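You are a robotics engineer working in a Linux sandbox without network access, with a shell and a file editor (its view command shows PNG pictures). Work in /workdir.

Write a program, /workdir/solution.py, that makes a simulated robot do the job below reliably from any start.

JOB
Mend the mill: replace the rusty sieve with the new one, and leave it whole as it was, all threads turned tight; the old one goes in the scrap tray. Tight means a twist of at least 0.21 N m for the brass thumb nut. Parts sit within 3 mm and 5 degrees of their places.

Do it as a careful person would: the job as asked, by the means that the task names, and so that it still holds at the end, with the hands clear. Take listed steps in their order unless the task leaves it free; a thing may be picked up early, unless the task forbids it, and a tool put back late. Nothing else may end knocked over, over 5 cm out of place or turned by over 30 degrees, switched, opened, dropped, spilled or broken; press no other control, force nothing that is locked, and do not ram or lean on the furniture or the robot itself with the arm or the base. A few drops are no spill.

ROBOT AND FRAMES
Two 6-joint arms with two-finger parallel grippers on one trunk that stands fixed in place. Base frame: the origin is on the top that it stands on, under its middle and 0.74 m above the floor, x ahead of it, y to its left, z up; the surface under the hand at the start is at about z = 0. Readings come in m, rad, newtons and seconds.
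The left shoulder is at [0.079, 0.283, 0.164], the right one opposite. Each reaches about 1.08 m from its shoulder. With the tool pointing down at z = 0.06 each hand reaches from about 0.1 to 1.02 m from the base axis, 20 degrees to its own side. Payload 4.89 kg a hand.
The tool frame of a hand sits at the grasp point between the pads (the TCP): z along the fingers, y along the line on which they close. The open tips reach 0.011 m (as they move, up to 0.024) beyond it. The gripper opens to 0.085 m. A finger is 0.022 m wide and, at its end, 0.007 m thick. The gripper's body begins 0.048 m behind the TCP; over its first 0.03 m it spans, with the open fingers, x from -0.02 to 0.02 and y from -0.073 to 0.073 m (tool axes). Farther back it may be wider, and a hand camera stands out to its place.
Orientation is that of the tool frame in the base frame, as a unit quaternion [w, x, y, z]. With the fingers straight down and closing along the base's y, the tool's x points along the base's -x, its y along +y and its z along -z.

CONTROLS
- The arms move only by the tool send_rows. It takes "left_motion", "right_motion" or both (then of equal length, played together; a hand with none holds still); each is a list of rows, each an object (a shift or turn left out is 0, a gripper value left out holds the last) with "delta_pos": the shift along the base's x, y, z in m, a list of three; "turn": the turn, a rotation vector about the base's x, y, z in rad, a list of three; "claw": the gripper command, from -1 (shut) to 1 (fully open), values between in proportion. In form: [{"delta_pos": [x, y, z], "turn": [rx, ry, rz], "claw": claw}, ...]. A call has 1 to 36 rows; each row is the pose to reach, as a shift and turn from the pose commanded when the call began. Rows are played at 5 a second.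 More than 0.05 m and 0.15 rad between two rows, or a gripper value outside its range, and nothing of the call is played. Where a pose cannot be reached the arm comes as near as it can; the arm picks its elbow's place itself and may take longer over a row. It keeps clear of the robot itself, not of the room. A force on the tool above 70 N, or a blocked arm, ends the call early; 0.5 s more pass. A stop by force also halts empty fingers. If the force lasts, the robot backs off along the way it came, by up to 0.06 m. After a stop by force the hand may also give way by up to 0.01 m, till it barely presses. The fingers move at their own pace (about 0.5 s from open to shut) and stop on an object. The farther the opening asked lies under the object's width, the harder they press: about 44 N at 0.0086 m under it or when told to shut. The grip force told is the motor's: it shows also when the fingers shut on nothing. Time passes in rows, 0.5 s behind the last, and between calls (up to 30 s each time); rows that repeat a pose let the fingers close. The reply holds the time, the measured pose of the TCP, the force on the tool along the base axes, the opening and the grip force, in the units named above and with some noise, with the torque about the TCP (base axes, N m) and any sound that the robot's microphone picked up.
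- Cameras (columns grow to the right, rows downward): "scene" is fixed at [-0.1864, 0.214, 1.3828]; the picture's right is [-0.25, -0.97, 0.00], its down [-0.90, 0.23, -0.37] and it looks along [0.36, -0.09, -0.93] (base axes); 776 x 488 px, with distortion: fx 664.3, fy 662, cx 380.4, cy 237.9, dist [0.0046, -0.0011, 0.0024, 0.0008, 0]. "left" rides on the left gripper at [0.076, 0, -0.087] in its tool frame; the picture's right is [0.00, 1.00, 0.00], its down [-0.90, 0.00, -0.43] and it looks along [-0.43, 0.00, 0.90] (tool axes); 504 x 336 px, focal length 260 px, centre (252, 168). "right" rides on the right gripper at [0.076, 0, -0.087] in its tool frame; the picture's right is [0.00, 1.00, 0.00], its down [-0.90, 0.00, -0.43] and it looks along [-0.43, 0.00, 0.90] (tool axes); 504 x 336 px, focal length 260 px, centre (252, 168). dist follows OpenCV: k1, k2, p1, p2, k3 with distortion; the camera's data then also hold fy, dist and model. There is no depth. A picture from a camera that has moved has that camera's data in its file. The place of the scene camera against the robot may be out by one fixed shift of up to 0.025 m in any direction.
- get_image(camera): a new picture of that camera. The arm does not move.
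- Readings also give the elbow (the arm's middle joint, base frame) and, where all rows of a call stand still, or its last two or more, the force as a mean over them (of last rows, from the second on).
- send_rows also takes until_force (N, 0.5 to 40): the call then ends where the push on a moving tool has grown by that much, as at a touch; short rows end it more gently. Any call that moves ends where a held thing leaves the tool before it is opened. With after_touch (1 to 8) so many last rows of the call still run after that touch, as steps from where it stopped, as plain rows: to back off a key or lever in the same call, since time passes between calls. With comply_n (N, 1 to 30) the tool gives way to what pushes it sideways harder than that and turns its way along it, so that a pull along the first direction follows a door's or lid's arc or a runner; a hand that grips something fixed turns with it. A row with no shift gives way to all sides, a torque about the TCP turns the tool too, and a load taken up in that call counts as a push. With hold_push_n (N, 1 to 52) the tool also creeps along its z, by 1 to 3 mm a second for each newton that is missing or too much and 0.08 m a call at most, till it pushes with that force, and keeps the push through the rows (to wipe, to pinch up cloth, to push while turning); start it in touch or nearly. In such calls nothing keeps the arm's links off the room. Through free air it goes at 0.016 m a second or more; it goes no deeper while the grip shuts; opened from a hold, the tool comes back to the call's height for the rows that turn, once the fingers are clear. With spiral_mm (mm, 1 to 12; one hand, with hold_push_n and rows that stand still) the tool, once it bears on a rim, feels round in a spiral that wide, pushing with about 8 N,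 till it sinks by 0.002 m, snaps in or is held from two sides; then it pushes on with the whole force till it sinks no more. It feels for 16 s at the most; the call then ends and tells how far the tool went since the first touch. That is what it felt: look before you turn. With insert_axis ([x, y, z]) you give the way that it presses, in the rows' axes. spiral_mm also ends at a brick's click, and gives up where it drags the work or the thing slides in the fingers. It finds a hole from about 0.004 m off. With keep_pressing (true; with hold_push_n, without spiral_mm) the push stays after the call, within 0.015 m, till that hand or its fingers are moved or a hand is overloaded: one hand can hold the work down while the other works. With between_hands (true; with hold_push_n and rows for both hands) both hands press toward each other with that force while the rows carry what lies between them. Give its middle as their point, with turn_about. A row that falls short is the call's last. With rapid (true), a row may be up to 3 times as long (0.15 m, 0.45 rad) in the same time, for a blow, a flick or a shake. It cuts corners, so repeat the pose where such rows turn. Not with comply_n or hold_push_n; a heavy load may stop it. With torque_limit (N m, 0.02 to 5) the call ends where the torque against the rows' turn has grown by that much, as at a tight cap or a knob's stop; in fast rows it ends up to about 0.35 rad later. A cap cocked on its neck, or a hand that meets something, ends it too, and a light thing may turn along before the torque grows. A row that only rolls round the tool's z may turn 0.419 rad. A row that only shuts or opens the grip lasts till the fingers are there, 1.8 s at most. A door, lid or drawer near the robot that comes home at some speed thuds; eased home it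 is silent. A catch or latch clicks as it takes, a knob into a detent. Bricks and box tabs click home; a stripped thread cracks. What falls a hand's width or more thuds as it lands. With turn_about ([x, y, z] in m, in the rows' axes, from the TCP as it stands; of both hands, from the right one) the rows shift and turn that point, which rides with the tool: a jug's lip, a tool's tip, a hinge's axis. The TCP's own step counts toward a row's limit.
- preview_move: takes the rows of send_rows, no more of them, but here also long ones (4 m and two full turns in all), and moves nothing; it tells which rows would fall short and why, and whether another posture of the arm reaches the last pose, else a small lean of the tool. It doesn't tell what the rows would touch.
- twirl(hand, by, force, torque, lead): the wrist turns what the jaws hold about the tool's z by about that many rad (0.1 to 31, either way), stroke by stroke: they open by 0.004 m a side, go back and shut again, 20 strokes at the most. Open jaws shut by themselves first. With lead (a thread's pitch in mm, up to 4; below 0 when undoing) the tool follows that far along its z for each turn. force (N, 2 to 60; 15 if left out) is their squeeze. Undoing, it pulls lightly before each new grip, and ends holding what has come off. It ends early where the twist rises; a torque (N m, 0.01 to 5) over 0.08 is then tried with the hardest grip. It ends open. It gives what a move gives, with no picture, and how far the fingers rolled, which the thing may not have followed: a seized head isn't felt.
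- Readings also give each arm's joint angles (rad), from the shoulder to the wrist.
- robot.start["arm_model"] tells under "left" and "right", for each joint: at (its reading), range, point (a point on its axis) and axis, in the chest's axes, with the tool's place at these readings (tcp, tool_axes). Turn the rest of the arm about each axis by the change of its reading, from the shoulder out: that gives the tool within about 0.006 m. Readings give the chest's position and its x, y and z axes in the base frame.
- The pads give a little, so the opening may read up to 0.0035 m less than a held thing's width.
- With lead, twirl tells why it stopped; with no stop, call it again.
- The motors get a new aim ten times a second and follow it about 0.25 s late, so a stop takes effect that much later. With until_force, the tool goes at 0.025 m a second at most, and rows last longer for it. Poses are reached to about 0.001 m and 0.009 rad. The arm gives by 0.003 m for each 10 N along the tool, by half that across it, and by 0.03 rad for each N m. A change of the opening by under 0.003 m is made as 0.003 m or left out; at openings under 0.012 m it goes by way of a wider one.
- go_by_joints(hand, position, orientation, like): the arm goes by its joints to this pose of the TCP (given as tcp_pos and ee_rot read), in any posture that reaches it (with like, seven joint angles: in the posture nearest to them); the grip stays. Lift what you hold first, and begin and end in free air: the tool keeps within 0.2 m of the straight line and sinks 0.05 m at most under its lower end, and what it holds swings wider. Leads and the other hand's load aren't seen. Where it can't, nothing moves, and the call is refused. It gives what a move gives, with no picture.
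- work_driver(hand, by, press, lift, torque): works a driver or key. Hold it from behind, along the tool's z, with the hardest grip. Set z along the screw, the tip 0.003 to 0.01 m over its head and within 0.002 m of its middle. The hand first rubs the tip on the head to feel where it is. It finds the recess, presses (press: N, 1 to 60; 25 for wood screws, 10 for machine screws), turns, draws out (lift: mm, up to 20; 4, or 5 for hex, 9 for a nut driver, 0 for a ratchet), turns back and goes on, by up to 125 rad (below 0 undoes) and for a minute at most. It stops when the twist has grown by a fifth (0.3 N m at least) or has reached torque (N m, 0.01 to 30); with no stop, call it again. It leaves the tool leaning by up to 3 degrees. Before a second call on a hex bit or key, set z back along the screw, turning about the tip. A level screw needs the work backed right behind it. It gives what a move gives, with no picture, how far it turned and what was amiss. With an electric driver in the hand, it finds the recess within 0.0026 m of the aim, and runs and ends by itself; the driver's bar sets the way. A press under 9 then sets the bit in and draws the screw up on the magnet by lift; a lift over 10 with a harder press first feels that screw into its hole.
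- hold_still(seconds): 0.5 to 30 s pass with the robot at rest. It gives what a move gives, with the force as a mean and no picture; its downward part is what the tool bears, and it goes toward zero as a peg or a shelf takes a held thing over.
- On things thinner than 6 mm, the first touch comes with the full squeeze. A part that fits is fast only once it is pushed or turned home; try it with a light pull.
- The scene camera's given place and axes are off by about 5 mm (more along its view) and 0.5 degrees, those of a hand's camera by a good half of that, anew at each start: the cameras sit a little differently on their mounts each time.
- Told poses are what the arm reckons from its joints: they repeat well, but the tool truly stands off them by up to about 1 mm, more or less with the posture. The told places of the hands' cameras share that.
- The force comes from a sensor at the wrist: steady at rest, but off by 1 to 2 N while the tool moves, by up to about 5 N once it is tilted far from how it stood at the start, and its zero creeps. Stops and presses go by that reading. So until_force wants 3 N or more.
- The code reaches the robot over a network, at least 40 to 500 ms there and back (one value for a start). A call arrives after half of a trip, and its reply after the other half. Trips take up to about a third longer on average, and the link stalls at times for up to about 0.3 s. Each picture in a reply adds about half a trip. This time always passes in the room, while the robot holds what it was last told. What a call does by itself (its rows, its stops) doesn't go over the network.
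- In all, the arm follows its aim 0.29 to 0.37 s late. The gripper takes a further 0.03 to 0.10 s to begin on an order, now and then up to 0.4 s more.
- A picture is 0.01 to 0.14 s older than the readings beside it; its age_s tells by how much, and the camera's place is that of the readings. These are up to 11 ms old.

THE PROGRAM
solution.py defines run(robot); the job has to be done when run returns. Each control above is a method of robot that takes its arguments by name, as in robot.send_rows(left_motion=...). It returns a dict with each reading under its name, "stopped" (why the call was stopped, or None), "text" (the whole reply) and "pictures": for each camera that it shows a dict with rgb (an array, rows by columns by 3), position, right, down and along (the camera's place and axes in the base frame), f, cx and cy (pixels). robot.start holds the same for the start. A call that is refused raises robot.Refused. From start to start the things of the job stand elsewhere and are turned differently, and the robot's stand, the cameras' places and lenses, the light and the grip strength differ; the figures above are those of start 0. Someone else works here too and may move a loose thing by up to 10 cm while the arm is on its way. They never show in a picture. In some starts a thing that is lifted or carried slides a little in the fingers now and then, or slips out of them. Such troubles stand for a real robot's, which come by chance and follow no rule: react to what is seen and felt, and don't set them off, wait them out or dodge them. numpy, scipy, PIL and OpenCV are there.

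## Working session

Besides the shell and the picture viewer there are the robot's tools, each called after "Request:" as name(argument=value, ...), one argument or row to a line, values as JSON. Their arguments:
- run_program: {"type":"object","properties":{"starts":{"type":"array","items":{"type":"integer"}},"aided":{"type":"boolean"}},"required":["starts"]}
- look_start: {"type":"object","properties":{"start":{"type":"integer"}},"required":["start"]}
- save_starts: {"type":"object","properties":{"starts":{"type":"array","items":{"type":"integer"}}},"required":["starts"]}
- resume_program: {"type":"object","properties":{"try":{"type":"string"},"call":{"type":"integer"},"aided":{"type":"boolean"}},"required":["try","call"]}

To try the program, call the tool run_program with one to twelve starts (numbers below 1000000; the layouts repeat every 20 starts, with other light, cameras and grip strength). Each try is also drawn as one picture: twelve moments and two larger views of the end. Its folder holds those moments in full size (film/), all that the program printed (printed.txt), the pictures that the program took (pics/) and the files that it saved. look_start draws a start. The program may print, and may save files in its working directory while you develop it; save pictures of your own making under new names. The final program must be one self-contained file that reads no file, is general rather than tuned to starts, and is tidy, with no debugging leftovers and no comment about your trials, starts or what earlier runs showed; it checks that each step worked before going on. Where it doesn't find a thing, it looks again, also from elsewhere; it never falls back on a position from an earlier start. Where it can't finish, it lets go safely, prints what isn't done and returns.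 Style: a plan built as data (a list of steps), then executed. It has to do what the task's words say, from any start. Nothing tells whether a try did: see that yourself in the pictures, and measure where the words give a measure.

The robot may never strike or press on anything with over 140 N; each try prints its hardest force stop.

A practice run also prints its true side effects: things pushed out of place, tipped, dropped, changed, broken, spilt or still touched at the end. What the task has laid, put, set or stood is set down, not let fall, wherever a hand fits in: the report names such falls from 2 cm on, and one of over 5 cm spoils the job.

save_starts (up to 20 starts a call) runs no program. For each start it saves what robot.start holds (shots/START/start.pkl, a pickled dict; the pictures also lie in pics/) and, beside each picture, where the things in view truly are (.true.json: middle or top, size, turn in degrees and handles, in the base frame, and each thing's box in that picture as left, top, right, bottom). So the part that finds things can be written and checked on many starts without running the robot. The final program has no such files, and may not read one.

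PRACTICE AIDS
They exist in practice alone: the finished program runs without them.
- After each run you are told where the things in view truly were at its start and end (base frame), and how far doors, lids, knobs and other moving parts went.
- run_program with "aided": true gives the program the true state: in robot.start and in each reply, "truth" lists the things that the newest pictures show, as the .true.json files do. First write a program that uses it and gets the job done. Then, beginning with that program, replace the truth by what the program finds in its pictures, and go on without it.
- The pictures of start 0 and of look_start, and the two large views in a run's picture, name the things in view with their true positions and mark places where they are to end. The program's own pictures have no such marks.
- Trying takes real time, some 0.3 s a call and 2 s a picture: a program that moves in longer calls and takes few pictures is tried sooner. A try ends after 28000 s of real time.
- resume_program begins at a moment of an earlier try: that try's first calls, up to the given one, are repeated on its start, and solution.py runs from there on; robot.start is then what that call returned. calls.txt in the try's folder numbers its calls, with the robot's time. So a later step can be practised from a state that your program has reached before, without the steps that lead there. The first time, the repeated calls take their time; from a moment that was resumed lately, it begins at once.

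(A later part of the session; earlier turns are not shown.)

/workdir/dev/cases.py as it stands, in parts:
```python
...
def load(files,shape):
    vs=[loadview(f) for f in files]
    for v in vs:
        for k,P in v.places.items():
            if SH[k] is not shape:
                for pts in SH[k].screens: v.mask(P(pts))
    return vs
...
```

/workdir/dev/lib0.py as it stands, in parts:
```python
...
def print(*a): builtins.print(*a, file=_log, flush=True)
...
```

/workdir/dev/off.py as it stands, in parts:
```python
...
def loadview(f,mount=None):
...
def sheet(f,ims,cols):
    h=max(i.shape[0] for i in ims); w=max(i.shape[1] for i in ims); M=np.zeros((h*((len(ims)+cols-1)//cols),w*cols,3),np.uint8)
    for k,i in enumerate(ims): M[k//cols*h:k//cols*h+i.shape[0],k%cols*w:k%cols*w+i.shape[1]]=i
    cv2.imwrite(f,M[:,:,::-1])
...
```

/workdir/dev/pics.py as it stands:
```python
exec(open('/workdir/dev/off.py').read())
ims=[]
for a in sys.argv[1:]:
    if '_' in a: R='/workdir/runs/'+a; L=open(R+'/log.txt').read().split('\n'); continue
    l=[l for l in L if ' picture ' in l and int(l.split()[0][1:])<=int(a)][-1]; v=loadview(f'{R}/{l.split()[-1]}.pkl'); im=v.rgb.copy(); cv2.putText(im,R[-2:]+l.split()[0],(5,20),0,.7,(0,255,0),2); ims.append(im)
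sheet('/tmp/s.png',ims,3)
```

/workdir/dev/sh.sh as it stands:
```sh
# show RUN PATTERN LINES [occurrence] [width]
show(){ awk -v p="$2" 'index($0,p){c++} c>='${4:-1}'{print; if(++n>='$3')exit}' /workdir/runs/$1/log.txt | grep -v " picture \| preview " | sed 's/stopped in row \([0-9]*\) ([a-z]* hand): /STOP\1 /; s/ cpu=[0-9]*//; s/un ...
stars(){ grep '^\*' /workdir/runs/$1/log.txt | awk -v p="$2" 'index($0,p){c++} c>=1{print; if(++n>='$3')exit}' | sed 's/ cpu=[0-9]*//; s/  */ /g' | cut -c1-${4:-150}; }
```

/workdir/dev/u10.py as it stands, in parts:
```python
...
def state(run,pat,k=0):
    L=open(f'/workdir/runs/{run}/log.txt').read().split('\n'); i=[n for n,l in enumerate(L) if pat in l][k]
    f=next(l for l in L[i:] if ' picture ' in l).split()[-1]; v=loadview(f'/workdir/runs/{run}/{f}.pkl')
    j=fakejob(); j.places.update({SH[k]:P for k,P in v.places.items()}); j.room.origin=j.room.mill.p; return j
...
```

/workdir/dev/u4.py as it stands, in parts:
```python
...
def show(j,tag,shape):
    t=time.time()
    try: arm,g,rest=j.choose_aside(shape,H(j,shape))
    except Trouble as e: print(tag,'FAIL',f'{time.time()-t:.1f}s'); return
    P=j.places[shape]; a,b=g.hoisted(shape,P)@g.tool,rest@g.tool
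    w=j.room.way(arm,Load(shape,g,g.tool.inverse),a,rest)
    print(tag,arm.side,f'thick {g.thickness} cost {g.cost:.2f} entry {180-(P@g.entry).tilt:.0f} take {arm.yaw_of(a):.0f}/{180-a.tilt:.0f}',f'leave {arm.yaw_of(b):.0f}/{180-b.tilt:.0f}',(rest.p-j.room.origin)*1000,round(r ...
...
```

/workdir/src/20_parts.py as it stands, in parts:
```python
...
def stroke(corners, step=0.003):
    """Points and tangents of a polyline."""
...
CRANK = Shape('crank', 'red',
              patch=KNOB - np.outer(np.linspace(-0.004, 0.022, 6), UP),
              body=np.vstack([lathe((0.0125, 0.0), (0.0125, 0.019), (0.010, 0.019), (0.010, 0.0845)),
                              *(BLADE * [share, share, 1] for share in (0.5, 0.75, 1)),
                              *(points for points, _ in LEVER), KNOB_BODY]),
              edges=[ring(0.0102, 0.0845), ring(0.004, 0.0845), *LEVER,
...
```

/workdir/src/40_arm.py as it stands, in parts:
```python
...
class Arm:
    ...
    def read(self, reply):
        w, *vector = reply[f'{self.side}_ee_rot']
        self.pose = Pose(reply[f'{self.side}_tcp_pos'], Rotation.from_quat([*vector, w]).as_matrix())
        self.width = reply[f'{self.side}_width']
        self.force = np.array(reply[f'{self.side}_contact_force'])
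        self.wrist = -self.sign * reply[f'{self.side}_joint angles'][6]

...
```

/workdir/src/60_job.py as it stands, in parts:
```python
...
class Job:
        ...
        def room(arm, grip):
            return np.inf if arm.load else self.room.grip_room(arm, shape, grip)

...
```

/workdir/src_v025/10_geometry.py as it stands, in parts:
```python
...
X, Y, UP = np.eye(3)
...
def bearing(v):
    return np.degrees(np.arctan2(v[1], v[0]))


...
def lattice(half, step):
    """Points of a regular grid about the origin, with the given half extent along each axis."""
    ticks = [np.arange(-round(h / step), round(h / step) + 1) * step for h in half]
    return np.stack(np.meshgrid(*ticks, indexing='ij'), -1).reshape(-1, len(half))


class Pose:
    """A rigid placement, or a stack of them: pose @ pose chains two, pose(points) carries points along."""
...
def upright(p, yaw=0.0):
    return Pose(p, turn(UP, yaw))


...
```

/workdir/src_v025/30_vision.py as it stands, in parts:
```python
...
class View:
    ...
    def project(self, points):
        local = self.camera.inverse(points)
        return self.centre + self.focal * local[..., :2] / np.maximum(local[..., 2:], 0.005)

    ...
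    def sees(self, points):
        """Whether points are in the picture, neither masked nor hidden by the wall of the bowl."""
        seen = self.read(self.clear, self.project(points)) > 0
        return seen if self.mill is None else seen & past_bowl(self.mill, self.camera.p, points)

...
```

View /tmp/s.png

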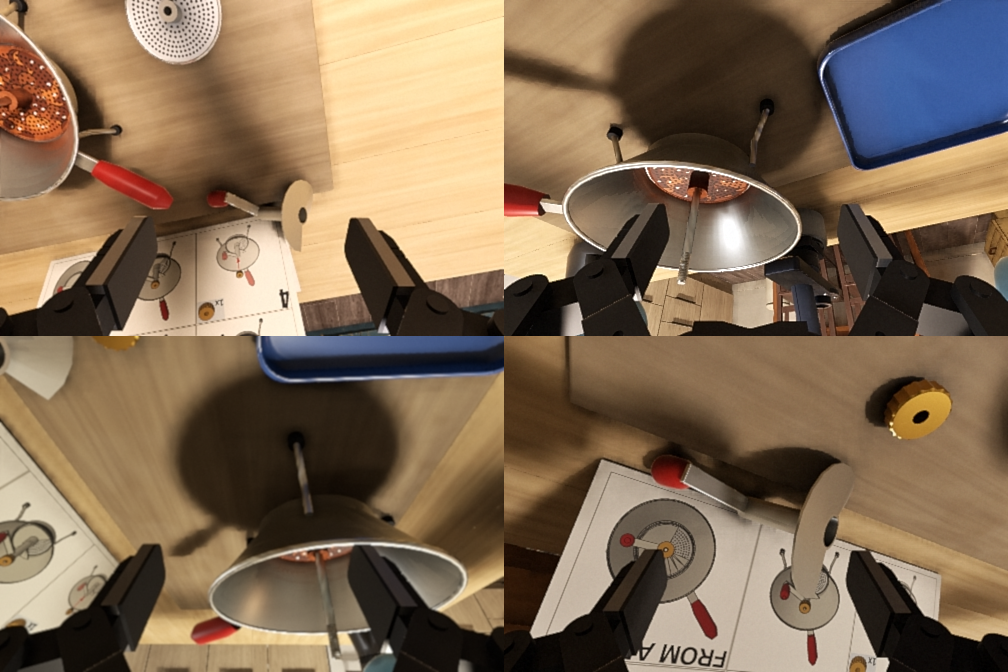

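```bash
cd /workdir; python3 - <<'EOF'
import json,glob
for s in range(20):
    for f in glob.glob(f'shots/{s}/pics/*scene*.true.json'):
        T=json.load(open(f)); T=T if isinstance(T,list) else T.get('things',T)
        d={t['name']:t for t in T}
        l=d.get('leaflet'); n=d.get('brass thumb nut') or d.get('mill crank'); b=d.get('mill board')
        if l: print(s,l['centre'],l['size'],l['yaw'],'| mill',n and n['centre'][:2],'| board',b and (b['centre'],b['size'],b['yaw']))
EOF
cat src/30_vision.py
```

```text
0 [0.609, 0.019, 0.133] [0.42, 0.193, 0.265] -89.0 | mill [0.242, 0.018] | board ([0.302, 0.02, 0.006], [0.69, 0.34, 0.012], -87.0)
1 [0.601, 0.077, 0.133] [0.42, 0.193, 0.265] -92.0 | mill [0.235, 0.034] | board None
2 [0.655, -0.02, 0.133] [0.42, 0.193, 0.265] -90.0 | mill [0.294, -0.005] | board ([0.354, -0.003, 0.006], [0.69, 0.34, 0.012], -88.0)
3 [0.599, 0.015, 0.133] [0.42, 0.193, 0.265] -89.0 | mill [0.242, 0.062] | board ([0.302, 0.061, 0.006], [0.69, 0.34, 0.012], -91.0)
4 [0.594, 0.041, 0.133] [0.42, 0.193, 0.265] -91.0 | mill [0.243, 0.037] | board None
5 [0.599, 0.098, 0.133] [0.42, 0.193, 0.265] -89.0 | mill [0.242, 0.056] | board None
6 [0.614, 0.077, 0.133] [0.42, 0.193, 0.265] -90.0 | mill [0.236, 0.012] | board ([0.296, 0.01, 0.006], [0.69, 0.34, 0.012], -92.0)
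7 [0.653, 0.01, 0.133] [0.42, 0.193, 0.265] -91.0 | mill [0.286, -0.004] | board None
8 [0.667, -0.098, 0.133] [0.42, 0.193, 0.265] -90.0 | mill [0.294, 0.003] | board ([0.354, 0.006, 0.006], [0.69, 0.34, 0.012], -87.0)
9 [0.659, -0.123, 0.133] [0.42, 0.193, 0.265] -88.0 | mill [0.287, 0.023] | board None
10 [0.666, -0.066, 0.133] [0.42, 0.193, 0.265] -90.0 | mill [0.292, -0.011] | board ([0.352, -0.009, 0.006], [0.69, 0.34, 0.012], -88.0)
11 [0.646, -0.024, 0.133] [0.42, 0.193, 0.265] -92.0 | mill [0.287, 0.024] | board None
12 [0.662, 0.007, 0.133] [0.42, 0.193, 0.265] -89.0 | mill [0.286, 0.002] | board ([0.346, 0.0, 0.006], [0.69, 0.34, 0.012], -92.0)
13 [0.594, 0.086, 0.133] [0.42, 0.193, 0.265] -87.0 | mill [0.235, 0.025] | board None
14 [0.601, -0.006, 0.133] [0.42, 0.193, 0.265] -90.0 | mill [0.24, 0.039] | board ([0.3, 0.037, 0.006], [0.69, 0.34, 0.012], -92.0)
15 [0.657, 0.017, 0.133] [0.42, 0.193, 0.265] -88.0 | mill [0.294, 0.025] | board ([0.354, 0.027, 0.006], [0.69, 0.34, 0.012], -88.0)
16 [0.605, 0.03, 0.133] [0.42, 0.193, 0.265] -90.0 | mill [0.24, 0.016] | board None
17 [0.582, 0.012, 0.133] [0.42, 0.193, 0.265] -89.0 | mill [0.235, 0.03] | board None
18 [0.645, -0.037, 0.133] [0.42, 0.193, 0.265] -90.0 | mill [0.286, 0.012] | board ([0.346, 0.014, 0.006], [0.69, 0.34, 0.012], -88.0)
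19 [0.593, -0.018, 0.133] [0.42, 0.193, 0.265] -92.0 | mill [0.236, 0.025] | board ([0.296, 0.025, 0.006], [0.69, 0.34, 0.012], -91.0)
# ---------------------------------------------------------------- seeing


def ramp(value, low, high):
    return np.clip((value - low) / (high - low), 0, 1)


# How much a pixel has a colour, from the logarithms of red over green and of green over blue.
COLOURS = {
    'brass': lambda rg, gb: ramp(gb - 0.6 * rg, 0.32, 0.46),
    'rust': lambda rg, gb: ramp(rg - 0.4 * gb, 0.16, 0.26) * ramp(rg - gb, 0.55, 0.40),
    'red': lambda rg, gb: ramp(rg - gb, 0.35, 0.60),
    'white': lambda rg, gb: ramp(np.hypot(rg, gb), 0.26, 0.14),
    'blue': lambda rg, gb: ramp(gb, -0.10, -0.25),
}


def finger_boxes(width):
    """The fingers and their links as boxes (low corner, high corner) in the tool frame."""
    inner = width / 2
    tip = np.interp(width, [0.02, 0.04, 0.06, 0.085], [0.0235, 0.022, 0.0185, 0.0105])
    elbow = np.interp(width, [0.02, 0.04, 0.085], [0.066, 0.069, 0.074])
    boxes = np.array([((-0.011, inner, tip - 0.038), (0.011, inner + 0.007, tip)),
                      ((-0.007, inner, tip - 0.038), (0.007, inner + 0.014, tip - 0.014)),
                      ((-0.014, inner, tip - 0.052), (0.014, inner + 0.029, tip - 0.036)),
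                      ((-0.018, inner / 2, tip - 0.072), (0.018, (inner + 0.031 + elbow) / 2, tip - 0.052)),
                      ((-0.018, inner / 2, tip - 0.104), (0.018, elbow, tip - 0.072))])
    return np.vstack([boxes, np.sort(boxes * [1, -1, 1], axis=1)])


def corners_of(box):
    return np.array(list(product(*box.T)))


def past_bowl(mill, eye, points):
    """Whether the bowl leaves the points in sight of an eye above its rim."""
    height = points[..., 2]
    share = (RIM_Z - height) / np.maximum(eye[2] - height, 1e-6)
    through_mouth = level_distance(points + (eye - points) * share[..., None], mill.p) < RIM_RADIUS
    inside = level_distance(points, mill.p) < np.interp(height, *BOWL_WALL, left=0)
    return (height > RIM_Z - 0.002) | (eye[2] < RIM_Z + 0.02) | (through_mouth == inside)


def told_camera(picture):
    return Pose(picture['position'], np.column_stack([picture[axis] for axis in ('right', 'down', 'along')]))


class View:
    """A picture of a hand camera, with its edges and its colours. mount corrects the camera's told place."""

    def __init__(self, picture, tool, width, mount, mill=None):
        self.told = told_camera(picture)
        self.camera = self.told @ Pose().nudged(mount)
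        self.focal, self.centre = picture['f'], np.array([picture['cx'], picture['cy']]) - 0.5
        self.mill = mill
        tone = np.log(cv2.GaussianBlur(picture['rgb'].astype(np.float32), (0, 0), 0.7) + 20)
        red, green, blue = np.moveaxis(tone, -1, 0)
        self.colour = {name: rule(red - green, green - blue) for name, rule in COLOURS.items()}
        bands = np.dstack([(red + green + blue) / 3, red - green, green - blue])
        dx, dy = (cv2.Scharr(bands, -1, *order, scale=1 / 32) for order in ((1, 0), (0, 1)))
        xx, xy, yy = self.tensor = (dx * dx).sum(2), (dx * dy).sum(2), (dy * dy).sum(2)
        self.grain = np.dstack([xx - yy, 2 * xy]) / (xx + yy + 0.025 ** 2)[..., None]
        self.clear = np.pad(np.ones(np.subtract(red.shape, 6), np.uint8), 3)
        for box in finger_boxes(width):
            self.mask(tool(corners_of(box)))

    def mask(self, points):
        """Leave out what the body with these points hides."""
        if self.camera.inverse(points)[:, 2].min() > 0.005:
            hull = cv2.convexHull(self.project(points).astype(np.int32))
            cv2.fillConvexPoly(self.clear, hull, 0)
            cv2.polylines(self.clear, [hull], True, 0, 5)

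    def project(self, points):
        local = self.camera.inverse(points)
        return self.centre + self.focal * local[..., :2] / np.maximum(local[..., 2:], 0.005)

    def read(self, image, pixels):
        height, width = self.clear.shape
        columns, rows = np.moveaxis(np.rint(pixels).astype(int), -1, 0)
        return image[np.clip(rows, 0, height - 1), np.clip(columns, 0, width - 1)]

    def sees(self, points):
        """Whether points are in the picture, neither masked nor hidden by the wall of the bowl."""
        seen = self.read(self.clear, self.project(points)) > 0
        return seen if self.mill is None else seen & past_bowl(self.mill, self.camera.p, points)

    def tint(self, colour, points):
        """How much of the colour the points show, and whether they are seen."""
        seen = self.sees(points)
        return self.read(self.colour[colour], self.project(points)) * seen, seen

    def normals(self, points, tangents):
        along = unit(self.project(points + 1e-4 * tangents) - self.project(points))
        return np.stack([-along[..., 1], along[..., 0]], -1)

    def outline(self, shape, pose):
        points, tangents = shape.outline(pose.inverse(self.camera.p))
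        return pose(points), tangents @ pose.r.T

    def agreement(self, poses, points, tangents, blur):
        """How well edges run along the lines at each of the poses, and the share of these that is in sight."""
        points, tangents = poses(points), tangents @ poses.r.swapaxes(1, 2)
        nx, ny = np.moveaxis(self.normals(points, tangents), -1, 0)
        seen = self.sees(points)
        grain = self.read(cv2.GaussianBlur(self.grain, (0, 0), blur), self.project(points))
        return ((grain[..., 0] * (nx * nx - ny * ny) + grain[..., 1] * 2 * nx * ny) * seen).mean(1), seen.mean(1)

    def evidence(self, shape, poses, blur):
        """For each of the poses: the agreement of the outline and its share in sight, and the same for the colour."""
        eyes = poses.inverse([self.camera.p])[:, 0] - shape.middle
        lines = shape.sketches[(eyes @ SIDES.T).argmax(1)].swapaxes(0, 1)
        tint, shown = self.tint(shape.colour, poses(shape.patch))
        return np.array([*self.agreement(poses, *lines, blur), tint.mean(1), shown.mean(1)])

    def blemish(self, shape, poses):
        """For each of the poses: how much of an edge shows where the shape is plain."""
        facing = unit(poses.inverse([self.camera.p])[:, 0])[:, 2] > 0.5
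        return facing * sum(self.agreement(poses, *line, 0.3)[0] for line in shape.blanks)

    def nearest_edges(self, pixels, normals, reach):
        """Along each normal: the distance to the best edge within reach, and how sure that edge is."""
        steps = np.arange(-reach - 0.5, reach + 0.6, 0.5)
        probes = pixels[:, None] + steps[:, None] * normals[:, None]
        xx, xy, yy = (map_coordinates(part, [probes[..., 1], probes[..., 0]], order=1) for part in self.tensor)
        nx, ny = normals[:, :1], normals[:, 1:]
        across = np.maximum(xx * nx * nx + 2 * xy * nx * ny + yy * ny * ny, 0)
        slope, aligned = np.sqrt(across), ramp(across / (xx + yy + 0.012 ** 2), 0.5, 0.9)
        before, here, after = slope[:, :-2], slope[:, 1:-1], slope[:, 2:]
        merit = np.sqrt(here) * aligned[:, 1:-1] * ((here > before) & (here >= after))
        merit = merit * np.exp(-0.5 * (steps[1:-1] / reach) ** 2)
        pick = np.arange(len(pixels)), merit.argmax(1)
        bend = np.maximum(2 * here[pick] - before[pick] - after[pick], 1e-6)
        distance = steps[1:-1][pick[1]] + 0.25 * np.clip((after[pick] - before[pick]) / bend, -1, 1)
        return distance, aligned[:, 1:-1][pick] * (merit[pick] > 0)


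def snap(scene, doubt, reaches=(4, 3, 2, 2)):
    """Fit numbers, each with its doubt, so that outlines fall on edges. scene(numbers) yields (view, shape, pose)."""
    doubt = np.array(doubt, float)
    scaled = np.zeros(len(doubt))
    for reach in reaches:
        matches = []
        for view, shape, pose in scene(scaled * doubt):
            points, tangents = view.outline(shape, pose)
            pixels, normals = view.project(points), view.normals(points, tangents)
            distance, sure = view.nearest_edges(pixels, normals, reach)
            matches.append((pose.inverse(points), pixels + distance[:, None] * normals, normals,
                            np.sqrt(sure) * view.sees(points)))

        def misfit(numbers):
            gaps = np.concatenate([weight * np.sum((view.project(pose(own)) - goal) * normals, 1)
                                   for (view, _, pose), (own, goal, normals, weight)
                                   in zip(scene(numbers * doubt), matches)])
            soft = reach / 3
            return np.r_[np.sign(gaps) * soft * np.sqrt(np.log1p((gaps / soft) ** 2)), 1.5 * numbers]

        scaled = least_squares(misfit, scaled, method='lm', max_nfev=12 * (len(doubt) + 1)).x
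    return scaled * doubt


def merits(shape, views, poses, blur=0.3, least_tint=0.0):
    """How well the pictures bear out the shape at each of the poses, by its edges and by its colour."""
    batches = (poses[first:first + 2000] for first in range(0, len(poses.p), 2000))
    sums = np.hstack([sum(view.evidence(shape, batch, blur) for view in views) for batch in batches])
    edges, tint = sums[::2] / np.maximum(sums[1::2], 0.5 * len(views))
    return edges + (0.25 * tint - 1.5 * np.maximum(least_tint - tint, 0)) / max(blur, 1)


@dataclass(order=True)
class Match:
    pose: Pose = field(compare=False)
    merit: float


def refine(shape, views, poses, doubt):
    """The best fit from poses that are nearly right. doubt holds that in the three shifts and three turns."""
    free = np.flatnonzero(doubt)
    fits = []
    for pose in poses:
        def moved(numbers):
            return pose.nudged(np.eye(6)[:, free] @ numbers, shape.middle * UP)

        fits.append(moved(snap(lambda numbers: [(view, shape, moved(numbers)) for view in views],
                               np.array(doubt)[free])))
    merit = merits(shape, views, Pose.stack(fits))
    return Match(fits[merit.argmax()], merit.max())


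def search(shape, views, pose, half, yaws=(0,), height_doubt=0.0):
    """The best match of the shape when it is shifted within half of the pose and turned about the vertical."""
    distance = min(np.linalg.norm(view.camera.p - pose.p) for view in views)
    shifts = lattice(half, max(0.0015, 2.5 * distance / views[0].focal))
    poses = Pose(np.tile(pose.p + shifts, (len(yaws), 1)), np.repeat(turn(UP, yaws) @ pose.r, len(shifts), 0))
    best = np.argsort(-merits(shape, views, poses, blur=1.0))[:3]
    return refine(shape, views, poses[best], [0.003, 0.003, height_doubt, 0, 0, 0.05 * shape.yaw_shows])


def plausibility(shape, views, poses, blur=0.3):
    """The merits of the poses, less for those that reach into the ground, the mill, the robot or the leaflet."""
    body, mill = poses(shape.body[::7]), views[0].mill
    radius, height = level_distance(body, mill.p), body[..., 2]
    on_board = (np.abs(body[..., :2] - mill.p[:2] - BOARD_MIDDLE) < BOARD_HALF).all(-1)
    in_bowl = (radius.mean(1, keepdims=True) < 0.075) & (np.abs(height.mean(1, keepdims=True) - 0.07) < 0.025)
    depths = np.array([BOARD_Z * on_board - height,
                       (radius - np.interp(height, *BOWL_WALL)) * in_bowl * (height > BOWL_Z) * (height < RIM_Z),
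                       (BOWL_Z - height) * in_bowl * (radius < 0.015),
                       TRUNK_RADIUS - level_distance(body, 0),
                       body[..., 0] - mill.p[0] - WORK_DEPTH]).max(2)
    return merits(shape, views, poses, blur, least_tint=0.35) - 30 * np.maximum(depths - 0.0015, 0).sum(0)


def hunt(shape, views, centre, half, chance):
    """The best match of the shape in any attitude: random poses on its colour, the best of which are improved."""
    cells = centre + lattice(half, 0.004)
    tint, seen = sum(np.array(view.tint(shape.colour, cells), float) for view in views)
    odds = (tint / np.maximum(seen, 2)) ** 6 + 1e-9
    count = 24000
    turns = Rotation.random(count, chance).as_matrix()
    turns[::4] = turn(UP, chance.uniform(0, 360, count // 4))
    anchors = np.einsum('nij,nj->ni', turns, chance.choice(shape.patch, count))
    poses = Pose(chance.choice(cells, count, p=odds / odds.sum()) - anchors, turns)
    for keep, blur, stride in ((240, 3.0, 0.006), (160, 3.0, 0.005), (80, 2.0, 0.004), (40, 2.0, 0.003),
                               (20, 1.0, 0.002), (10, 1.0, 0.001)):
        poses = poses[np.argsort(-plausibility(shape, views, poses, blur))[:keep]]
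        brood = poses[np.repeat(np.arange(keep), 30)]
        change = chance.normal(size=(keep * 30, 6)) * stride * np.repeat([0.5, 2 / shape.size], 3)
        change[::30] = 0
        brood = brood.nudged(change, chance.choice(shape.body, keep * 30))
        poses = brood[np.arange(keep) * 30 + plausibility(shape, views, brood, blur).reshape(keep, 30).argmax(1)]

    def fitted(poses):
        return [refine(shape, views, [pose], [0.003] * 3 + [0.1] * 3).pose for pose in poses]

    def best(fits):
        poses = Pose.stack(fits)
        blemish = np.mean([view.blemish(shape, poses) for view in views], 0)
        merit = plausibility(shape, views, poses) - np.maximum(blemish, 0)
        return Match(fits[merit.argmax()], merit.max())

    pose, waist = best(fitted(poses)).pose, shape.patch[:, 2].mean()
    return best([pose, *fitted(pose @ Pose((2 * waist + step) * UP, turn(X, 180)) for step in (-0.004, 0, 0.004))])
```

View /workdir/runs/027_start88/film.png

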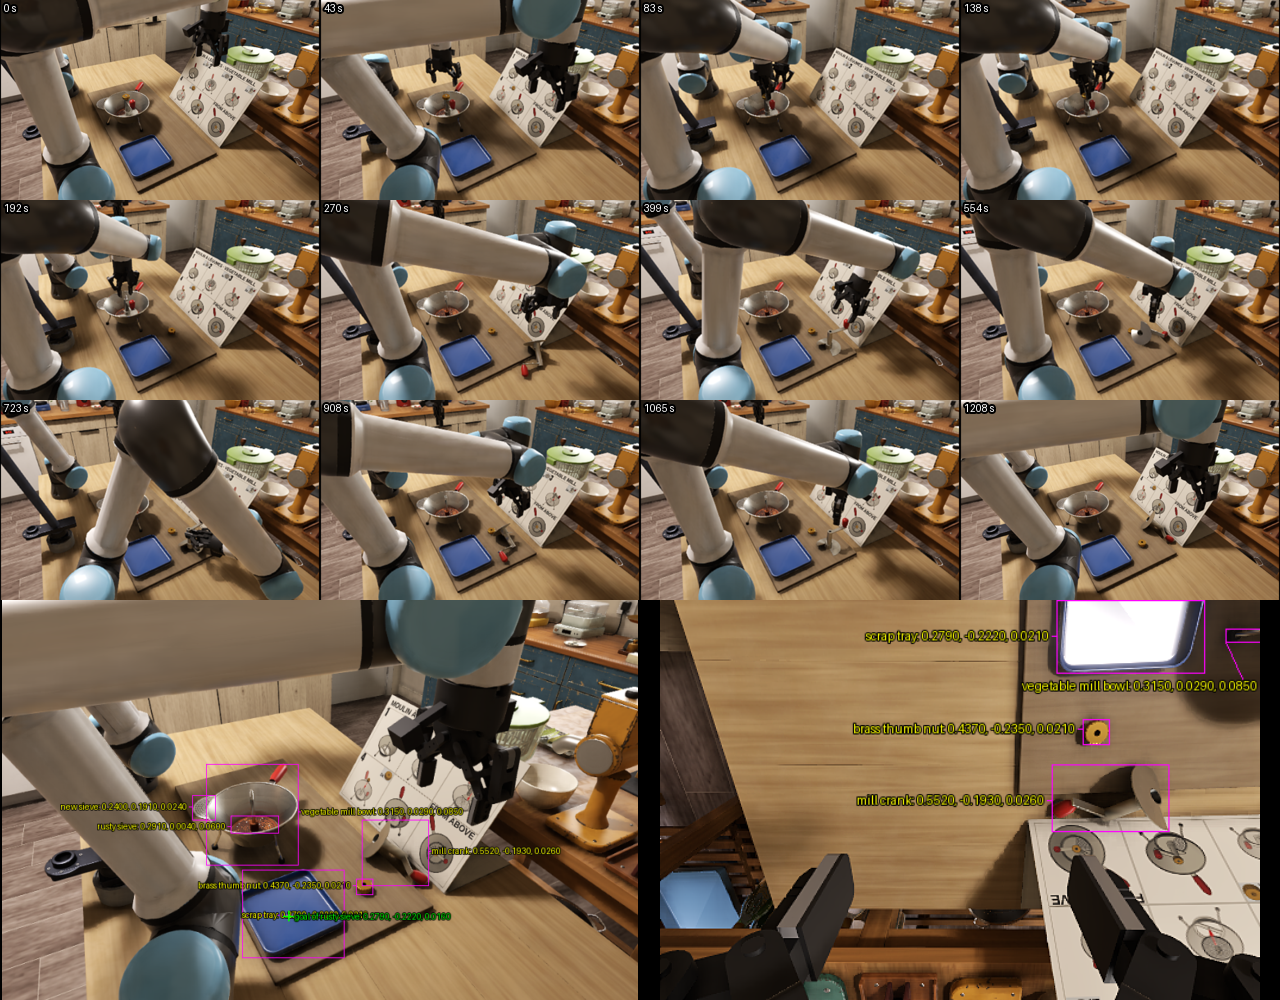

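```bash
cd /workdir; cat > /tmp/x.py <<'EOF'
exec(open('/workdir/dev/off.py').read())
ims=[]
for run in ('027_start88','027_start85'):
  best=[]
  for f in sorted(glob.glob(f'runs/{run}/*.pkl')):
    v=loadview(f); t=v.T.get('leaflet')
    if not t: continue
    P=upright(np.r_[t['centre'][:2],0],t['yaw']+90)
    c=P(np.array([(-0.0965,-0.21,0),(-0.0965,0.21,0),(0.0965,-0.21,0.265),(0.0965,0.21,0.265),(0,0,0.13)]))
    best.append((v.sees(c).sum(),f,v,P))
  for n,f,v,P in sorted(best,key=lambda b:-b[0])[:2]:
    print(f,n); im=v.rgb.copy()
    for top,col in ((0.0965,(255,0,0)),(0.0,(0,255,0))):
        pts=P(stroke([(-0.0965,-0.21,0),(-0.0965,0.21,0),(top,0.21,0.265),(top,-0.21,0.265),(-0.0965,-0.21,0)],0.008)[0])
        for u in v.project(pts):
            if abs(u).max()<2000: cv2.circle(im,(int(u[0]),int(u[1])),1,col,-1)
    ims.append(im)
sheet('/tmp/s.png',ims,2)
EOF
python3 /tmp/x.py
```

```text
runs/027_start88/033_r.pkl 4
runs/027_start88/036_r.pkl 3
runs/027_start85/008_l.pkl 2
runs/027_start85/040_l.pkl 2
```

View /tmp/s.png

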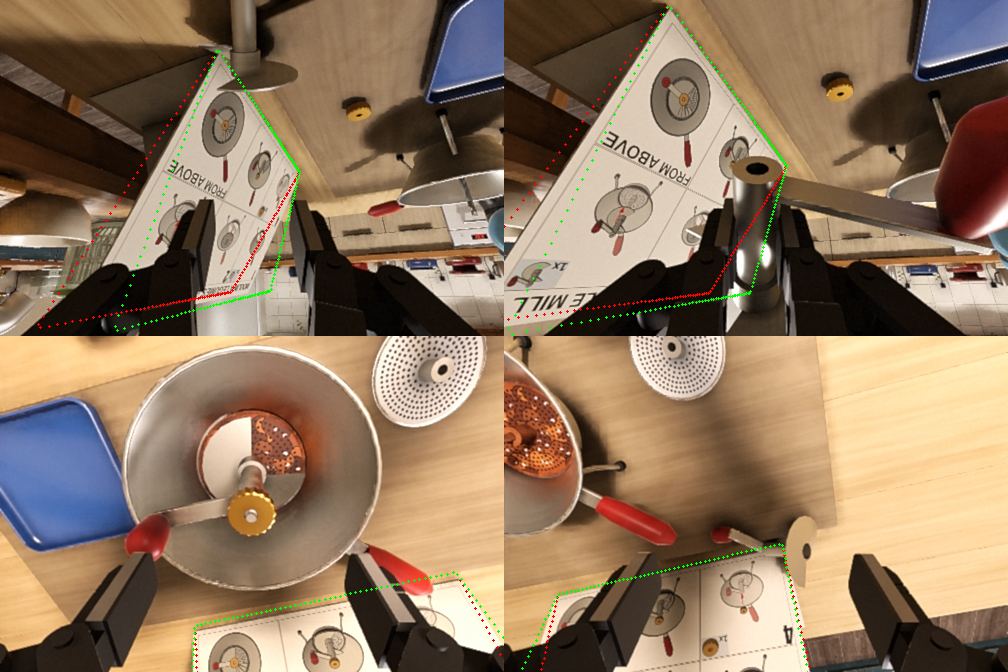

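```bash
cd /workdir; cat > dev/u18.py <<'EOF'
exec(open('/workdir/dev/u10.py').read().rsplit('if __name__',1)[0])
import json
def trueleaf(run):
    for f in sorted(glob.glob(f'runs/{run}/*.pkl')):
        t={t['name']:t for t in pickle.load(open(f,'rb'))['truth']}.get('leaflet')
        if t: return upright(np.r_[t['centre'][:2],0],t['yaw']+90)@Pose((-0.0965,0,0))
FACE=lattice((0,0.21,0.13),0.008)@np.array([X,Y,UP+0.577*X])+(0.075,0,0.13)
WALL=lattice((0,0.45,0.135),0.015)+(0.42,0,0.135)
B0=BEYOND
for run,pat in [(f'027_start{s}','no room to move the crank') for s in (85,86,87,88,89)]+[('023_start53','no room to move the crank'),('025_start72','take 47/49')]:
    j=state(run,pat); o=j.room.origin; P=j.places[CRANK]; L=trueleaf(run)
    print(run,(P.p-o)*1000,'tilt',round(P.tilt),'dir',round(bearing(P.r[:,2])),'leaf',(L.p-o)*1000)
    BEYOND=lattice((0, 0.36, 0.135), 0.015) @ np.array([X, Y, UP + 0.577 * X]) + (0.25+0.135*0.577, 0, 0.135); show(j,'  slope',CRANK)
    BEYOND=np.vstack([L(FACE)-o,WALL]); show(j,'  true ',CRANK)
EOF
python3 dev/u18.py | cut -c1-160
```

```text
027_start85 [237.65 283.44  56.58] tilt 125 dir -79 leaf [258.99  39.18   0.  ]
  slope FAIL 1.0s
  true  left thick 0.02 cost 0.40 entry 41 take -100/41 leave 75/5 [105.93 207.47  66.23] 115 room 0.003 0.03 exits 1 1.4s
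027_start86 [ 219.6  -132.18   56.08] tilt 125 dir -19 leaf [284.41  65.43   0.  ]
  slope FAIL 0.9s
  true  right thick 0.02 cost 0.30 entry 27 take 149/27 leave 75/5 [ 174.07 -207.47   61.67] 115 room 0.0155 0.03 exits 1 0.9s
027_start87 [ 196.39 -171.31   56.67] tilt 125 dir -3 leaf [269.32  16.24   0.  ]
  slope right thick 0.02 cost 0.40 entry 51 take -31/51 leave -75/5 [ 105.93 -127.47   66.23] 115 room 0.0048 0.03 exits 3 1.6s
  true  right thick 0.02 cost 0.30 entry 28 take 165/28 leave 75/5 [ 134.07 -127.47   61.67] 115 room 0.0207 0.03 exits 1 1.0s
027_start88 [ 227.53 -152.11   56.73] tilt 125 dir -37 leaf [ 280.45 -103.05    0.  ]
  slope FAIL 0.9s
  true  right thick 0.02 cost 0.40 entry 28 take -49/28 leave -75/5 [145.93 -67.47  61.67] 115 room 0.0077 0.03 exits 1 1.1s
027_start89 [ 229.54 -176.14   55.93] tilt 125 dir -45 leaf [ 279.88 -150.57    0.  ]
  slope FAIL 0.9s
  true  right thick 0.02 cost 0.30 entry 27 take 123/27 leave 75/5 [ 174.07 -207.47   61.67] 115 room 0.0081 0.03 exits 1 1.0s
023_start53 [ 230.18 -119.16   56.22] tilt 125 dir -46 leaf [262.28  54.99   0.  ]
  slope right thick 0.02 cost 0.30 entry 51 take 106/51 leave 75/5 [ 174.07 -167.47   66.23] 115 room 0.0014 0.03 exits 1 1.1s
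  true  right thick 0.02 cost 0.30 entry 34 take 123/34 leave 75/15 [ 174.07 -187.47   61.67] 115 room 0.0027 0.03 exits 1 1.4s
025_start72 [274.35 266.22  47.28] tilt 109 dir -117 leaf [280.45   3.14   0.  ]
  slope left thick 0.02 cost 0.30 entry 34 take 50/34 leave -75/5 [134.07 207.47  61.67] 115 room 0.0036 0.03 exits 3 1.6s
  true  left thick 0.02 cost 0.30 entry 29 take 62/29 leave 75/80 [160. 260.  12.] 0 room 0.0118 0.03 exits 1 0.7s
```

```bash
cd /workdir; . dev/sh.sh; show 027_start88 "take 108/45" 22 1 170; python3 dev/pics.py 027_start88 $(awk '/take 108\/45/{c=1} c&&/ picture /{sub("#","",$1); print $1; if(++n>=6)exit}' runs/027_start88/log.txt)
```

```text
* choose right margin 0.005 thick 0.02 cost 0.30 take 108/45 leave -72/70 exits 1 crank p=[ 456.1 -254.3 12. ] yaw=2.6 tilt=0.0 merit=0.00
#322 [685] r [ 449.7 -268.8 215.4] yaw=135/0 w=85.3 F=[0.1, 0.8, -0.4] Mz=-0.02 
#323 [688] r [ 461.5 -280.8 215.5] yaw=108/45 w=38.0 F=[0.2, 1.9, -1.9] Mz=0.07 
* confirm crank p=[ 438.4 -201.8 56.7] yaw=-156.9 tilt=114.4 merit=0.69 ERR=[-1.3 1.6 1.4] trueyaw=-156.0 truetilt=116
#325 [689] r [ 461.7 -280.8 214.6] yaw=108/44 w=38.3 F=[-0.1, 1.8, -1.9] Mz=0.04 
#326 [696] r [ 461.7 -280.4 73.4] yaw=108/45 w=38.0 F=[0.3, 1.7, -1.5] Mz=0.08 {'uf': 6} 
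* confirm crank p=[ 438.5 -201.9 56.8] yaw=-156.4 tilt=115.2 merit=0.93 ERR=[-0.6 1.8 0.5] trueyaw=-156.0 truetilt=116
#328 [699] r [ 455.1 -253.5 44.3] yaw=109/45 w=38.3 F=[0.3, 1.4, -1.8] Mz=0.08 {'uf': 5} 
#329 [700] r [ 455.1 -253.6 44.4] yaw=109/45 w=18.8 F=[0.2, 1.4, -1.8] Mz=0.06 
* confirm crank p=[ 437.7 -201.8 57.1] yaw=-156.1 tilt=115.6 merit=0.97 ERR=[-1.3 2.1 -0.5] trueyaw=-156.0 truetilt=116
#331 [709] r [ 455. -253.2 219.4] yaw=108/45 w=18.8 F=[0.4, 1.7, -3.6] Mz=0.08 {'uf': 5} 
#332 [710] r [ 455. -253.2 219.3] yaw=108/45 w=18.8 F=[0.2, 1.6, -3.5] Mz=0.05 {'uf': 5} 
* held [-0.4 0.7 0. ] crank p=[ 437.2 -200.7 232.2] yaw=-156.2 tilt=115.7 merit=0.95 ERR=[-2. 2.3 0.5] trueyaw=-155.0 truetilt=116
#334 [718] r [ 459.3 -266.1 240.6] yaw=-67/67 w=18.8 F=[-0.3, 2.6, -3.5] Mz=0.1 
#335 [719] r [ 459.8 -266.8 241.3] yaw=-72/70 w=18.8 F=[0.4, 2.2, -3.7] Mz=0.16 
#336 [721] r [ 459. -266.4 101.8] yaw=-72/70 w=19.7 F=[0.1, 2.1, -3.2] Mz=0.14 
#337 [723] r [ 459.2 -266.7 89.4] yaw=-72/70 w=19.7 F=[0.0, 1.5, -1.0] Mz=0.1 {'uf': 4} STOP5 the force on the tool changed 
#338 [724] r [ 459.2 -266.8 89.3] yaw=-72/70 w=19.7 F=[0.1, 2.2, -1.1] Mz=0.11 {'uf': 3.5} STOP3 the force on the tool changed 
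```

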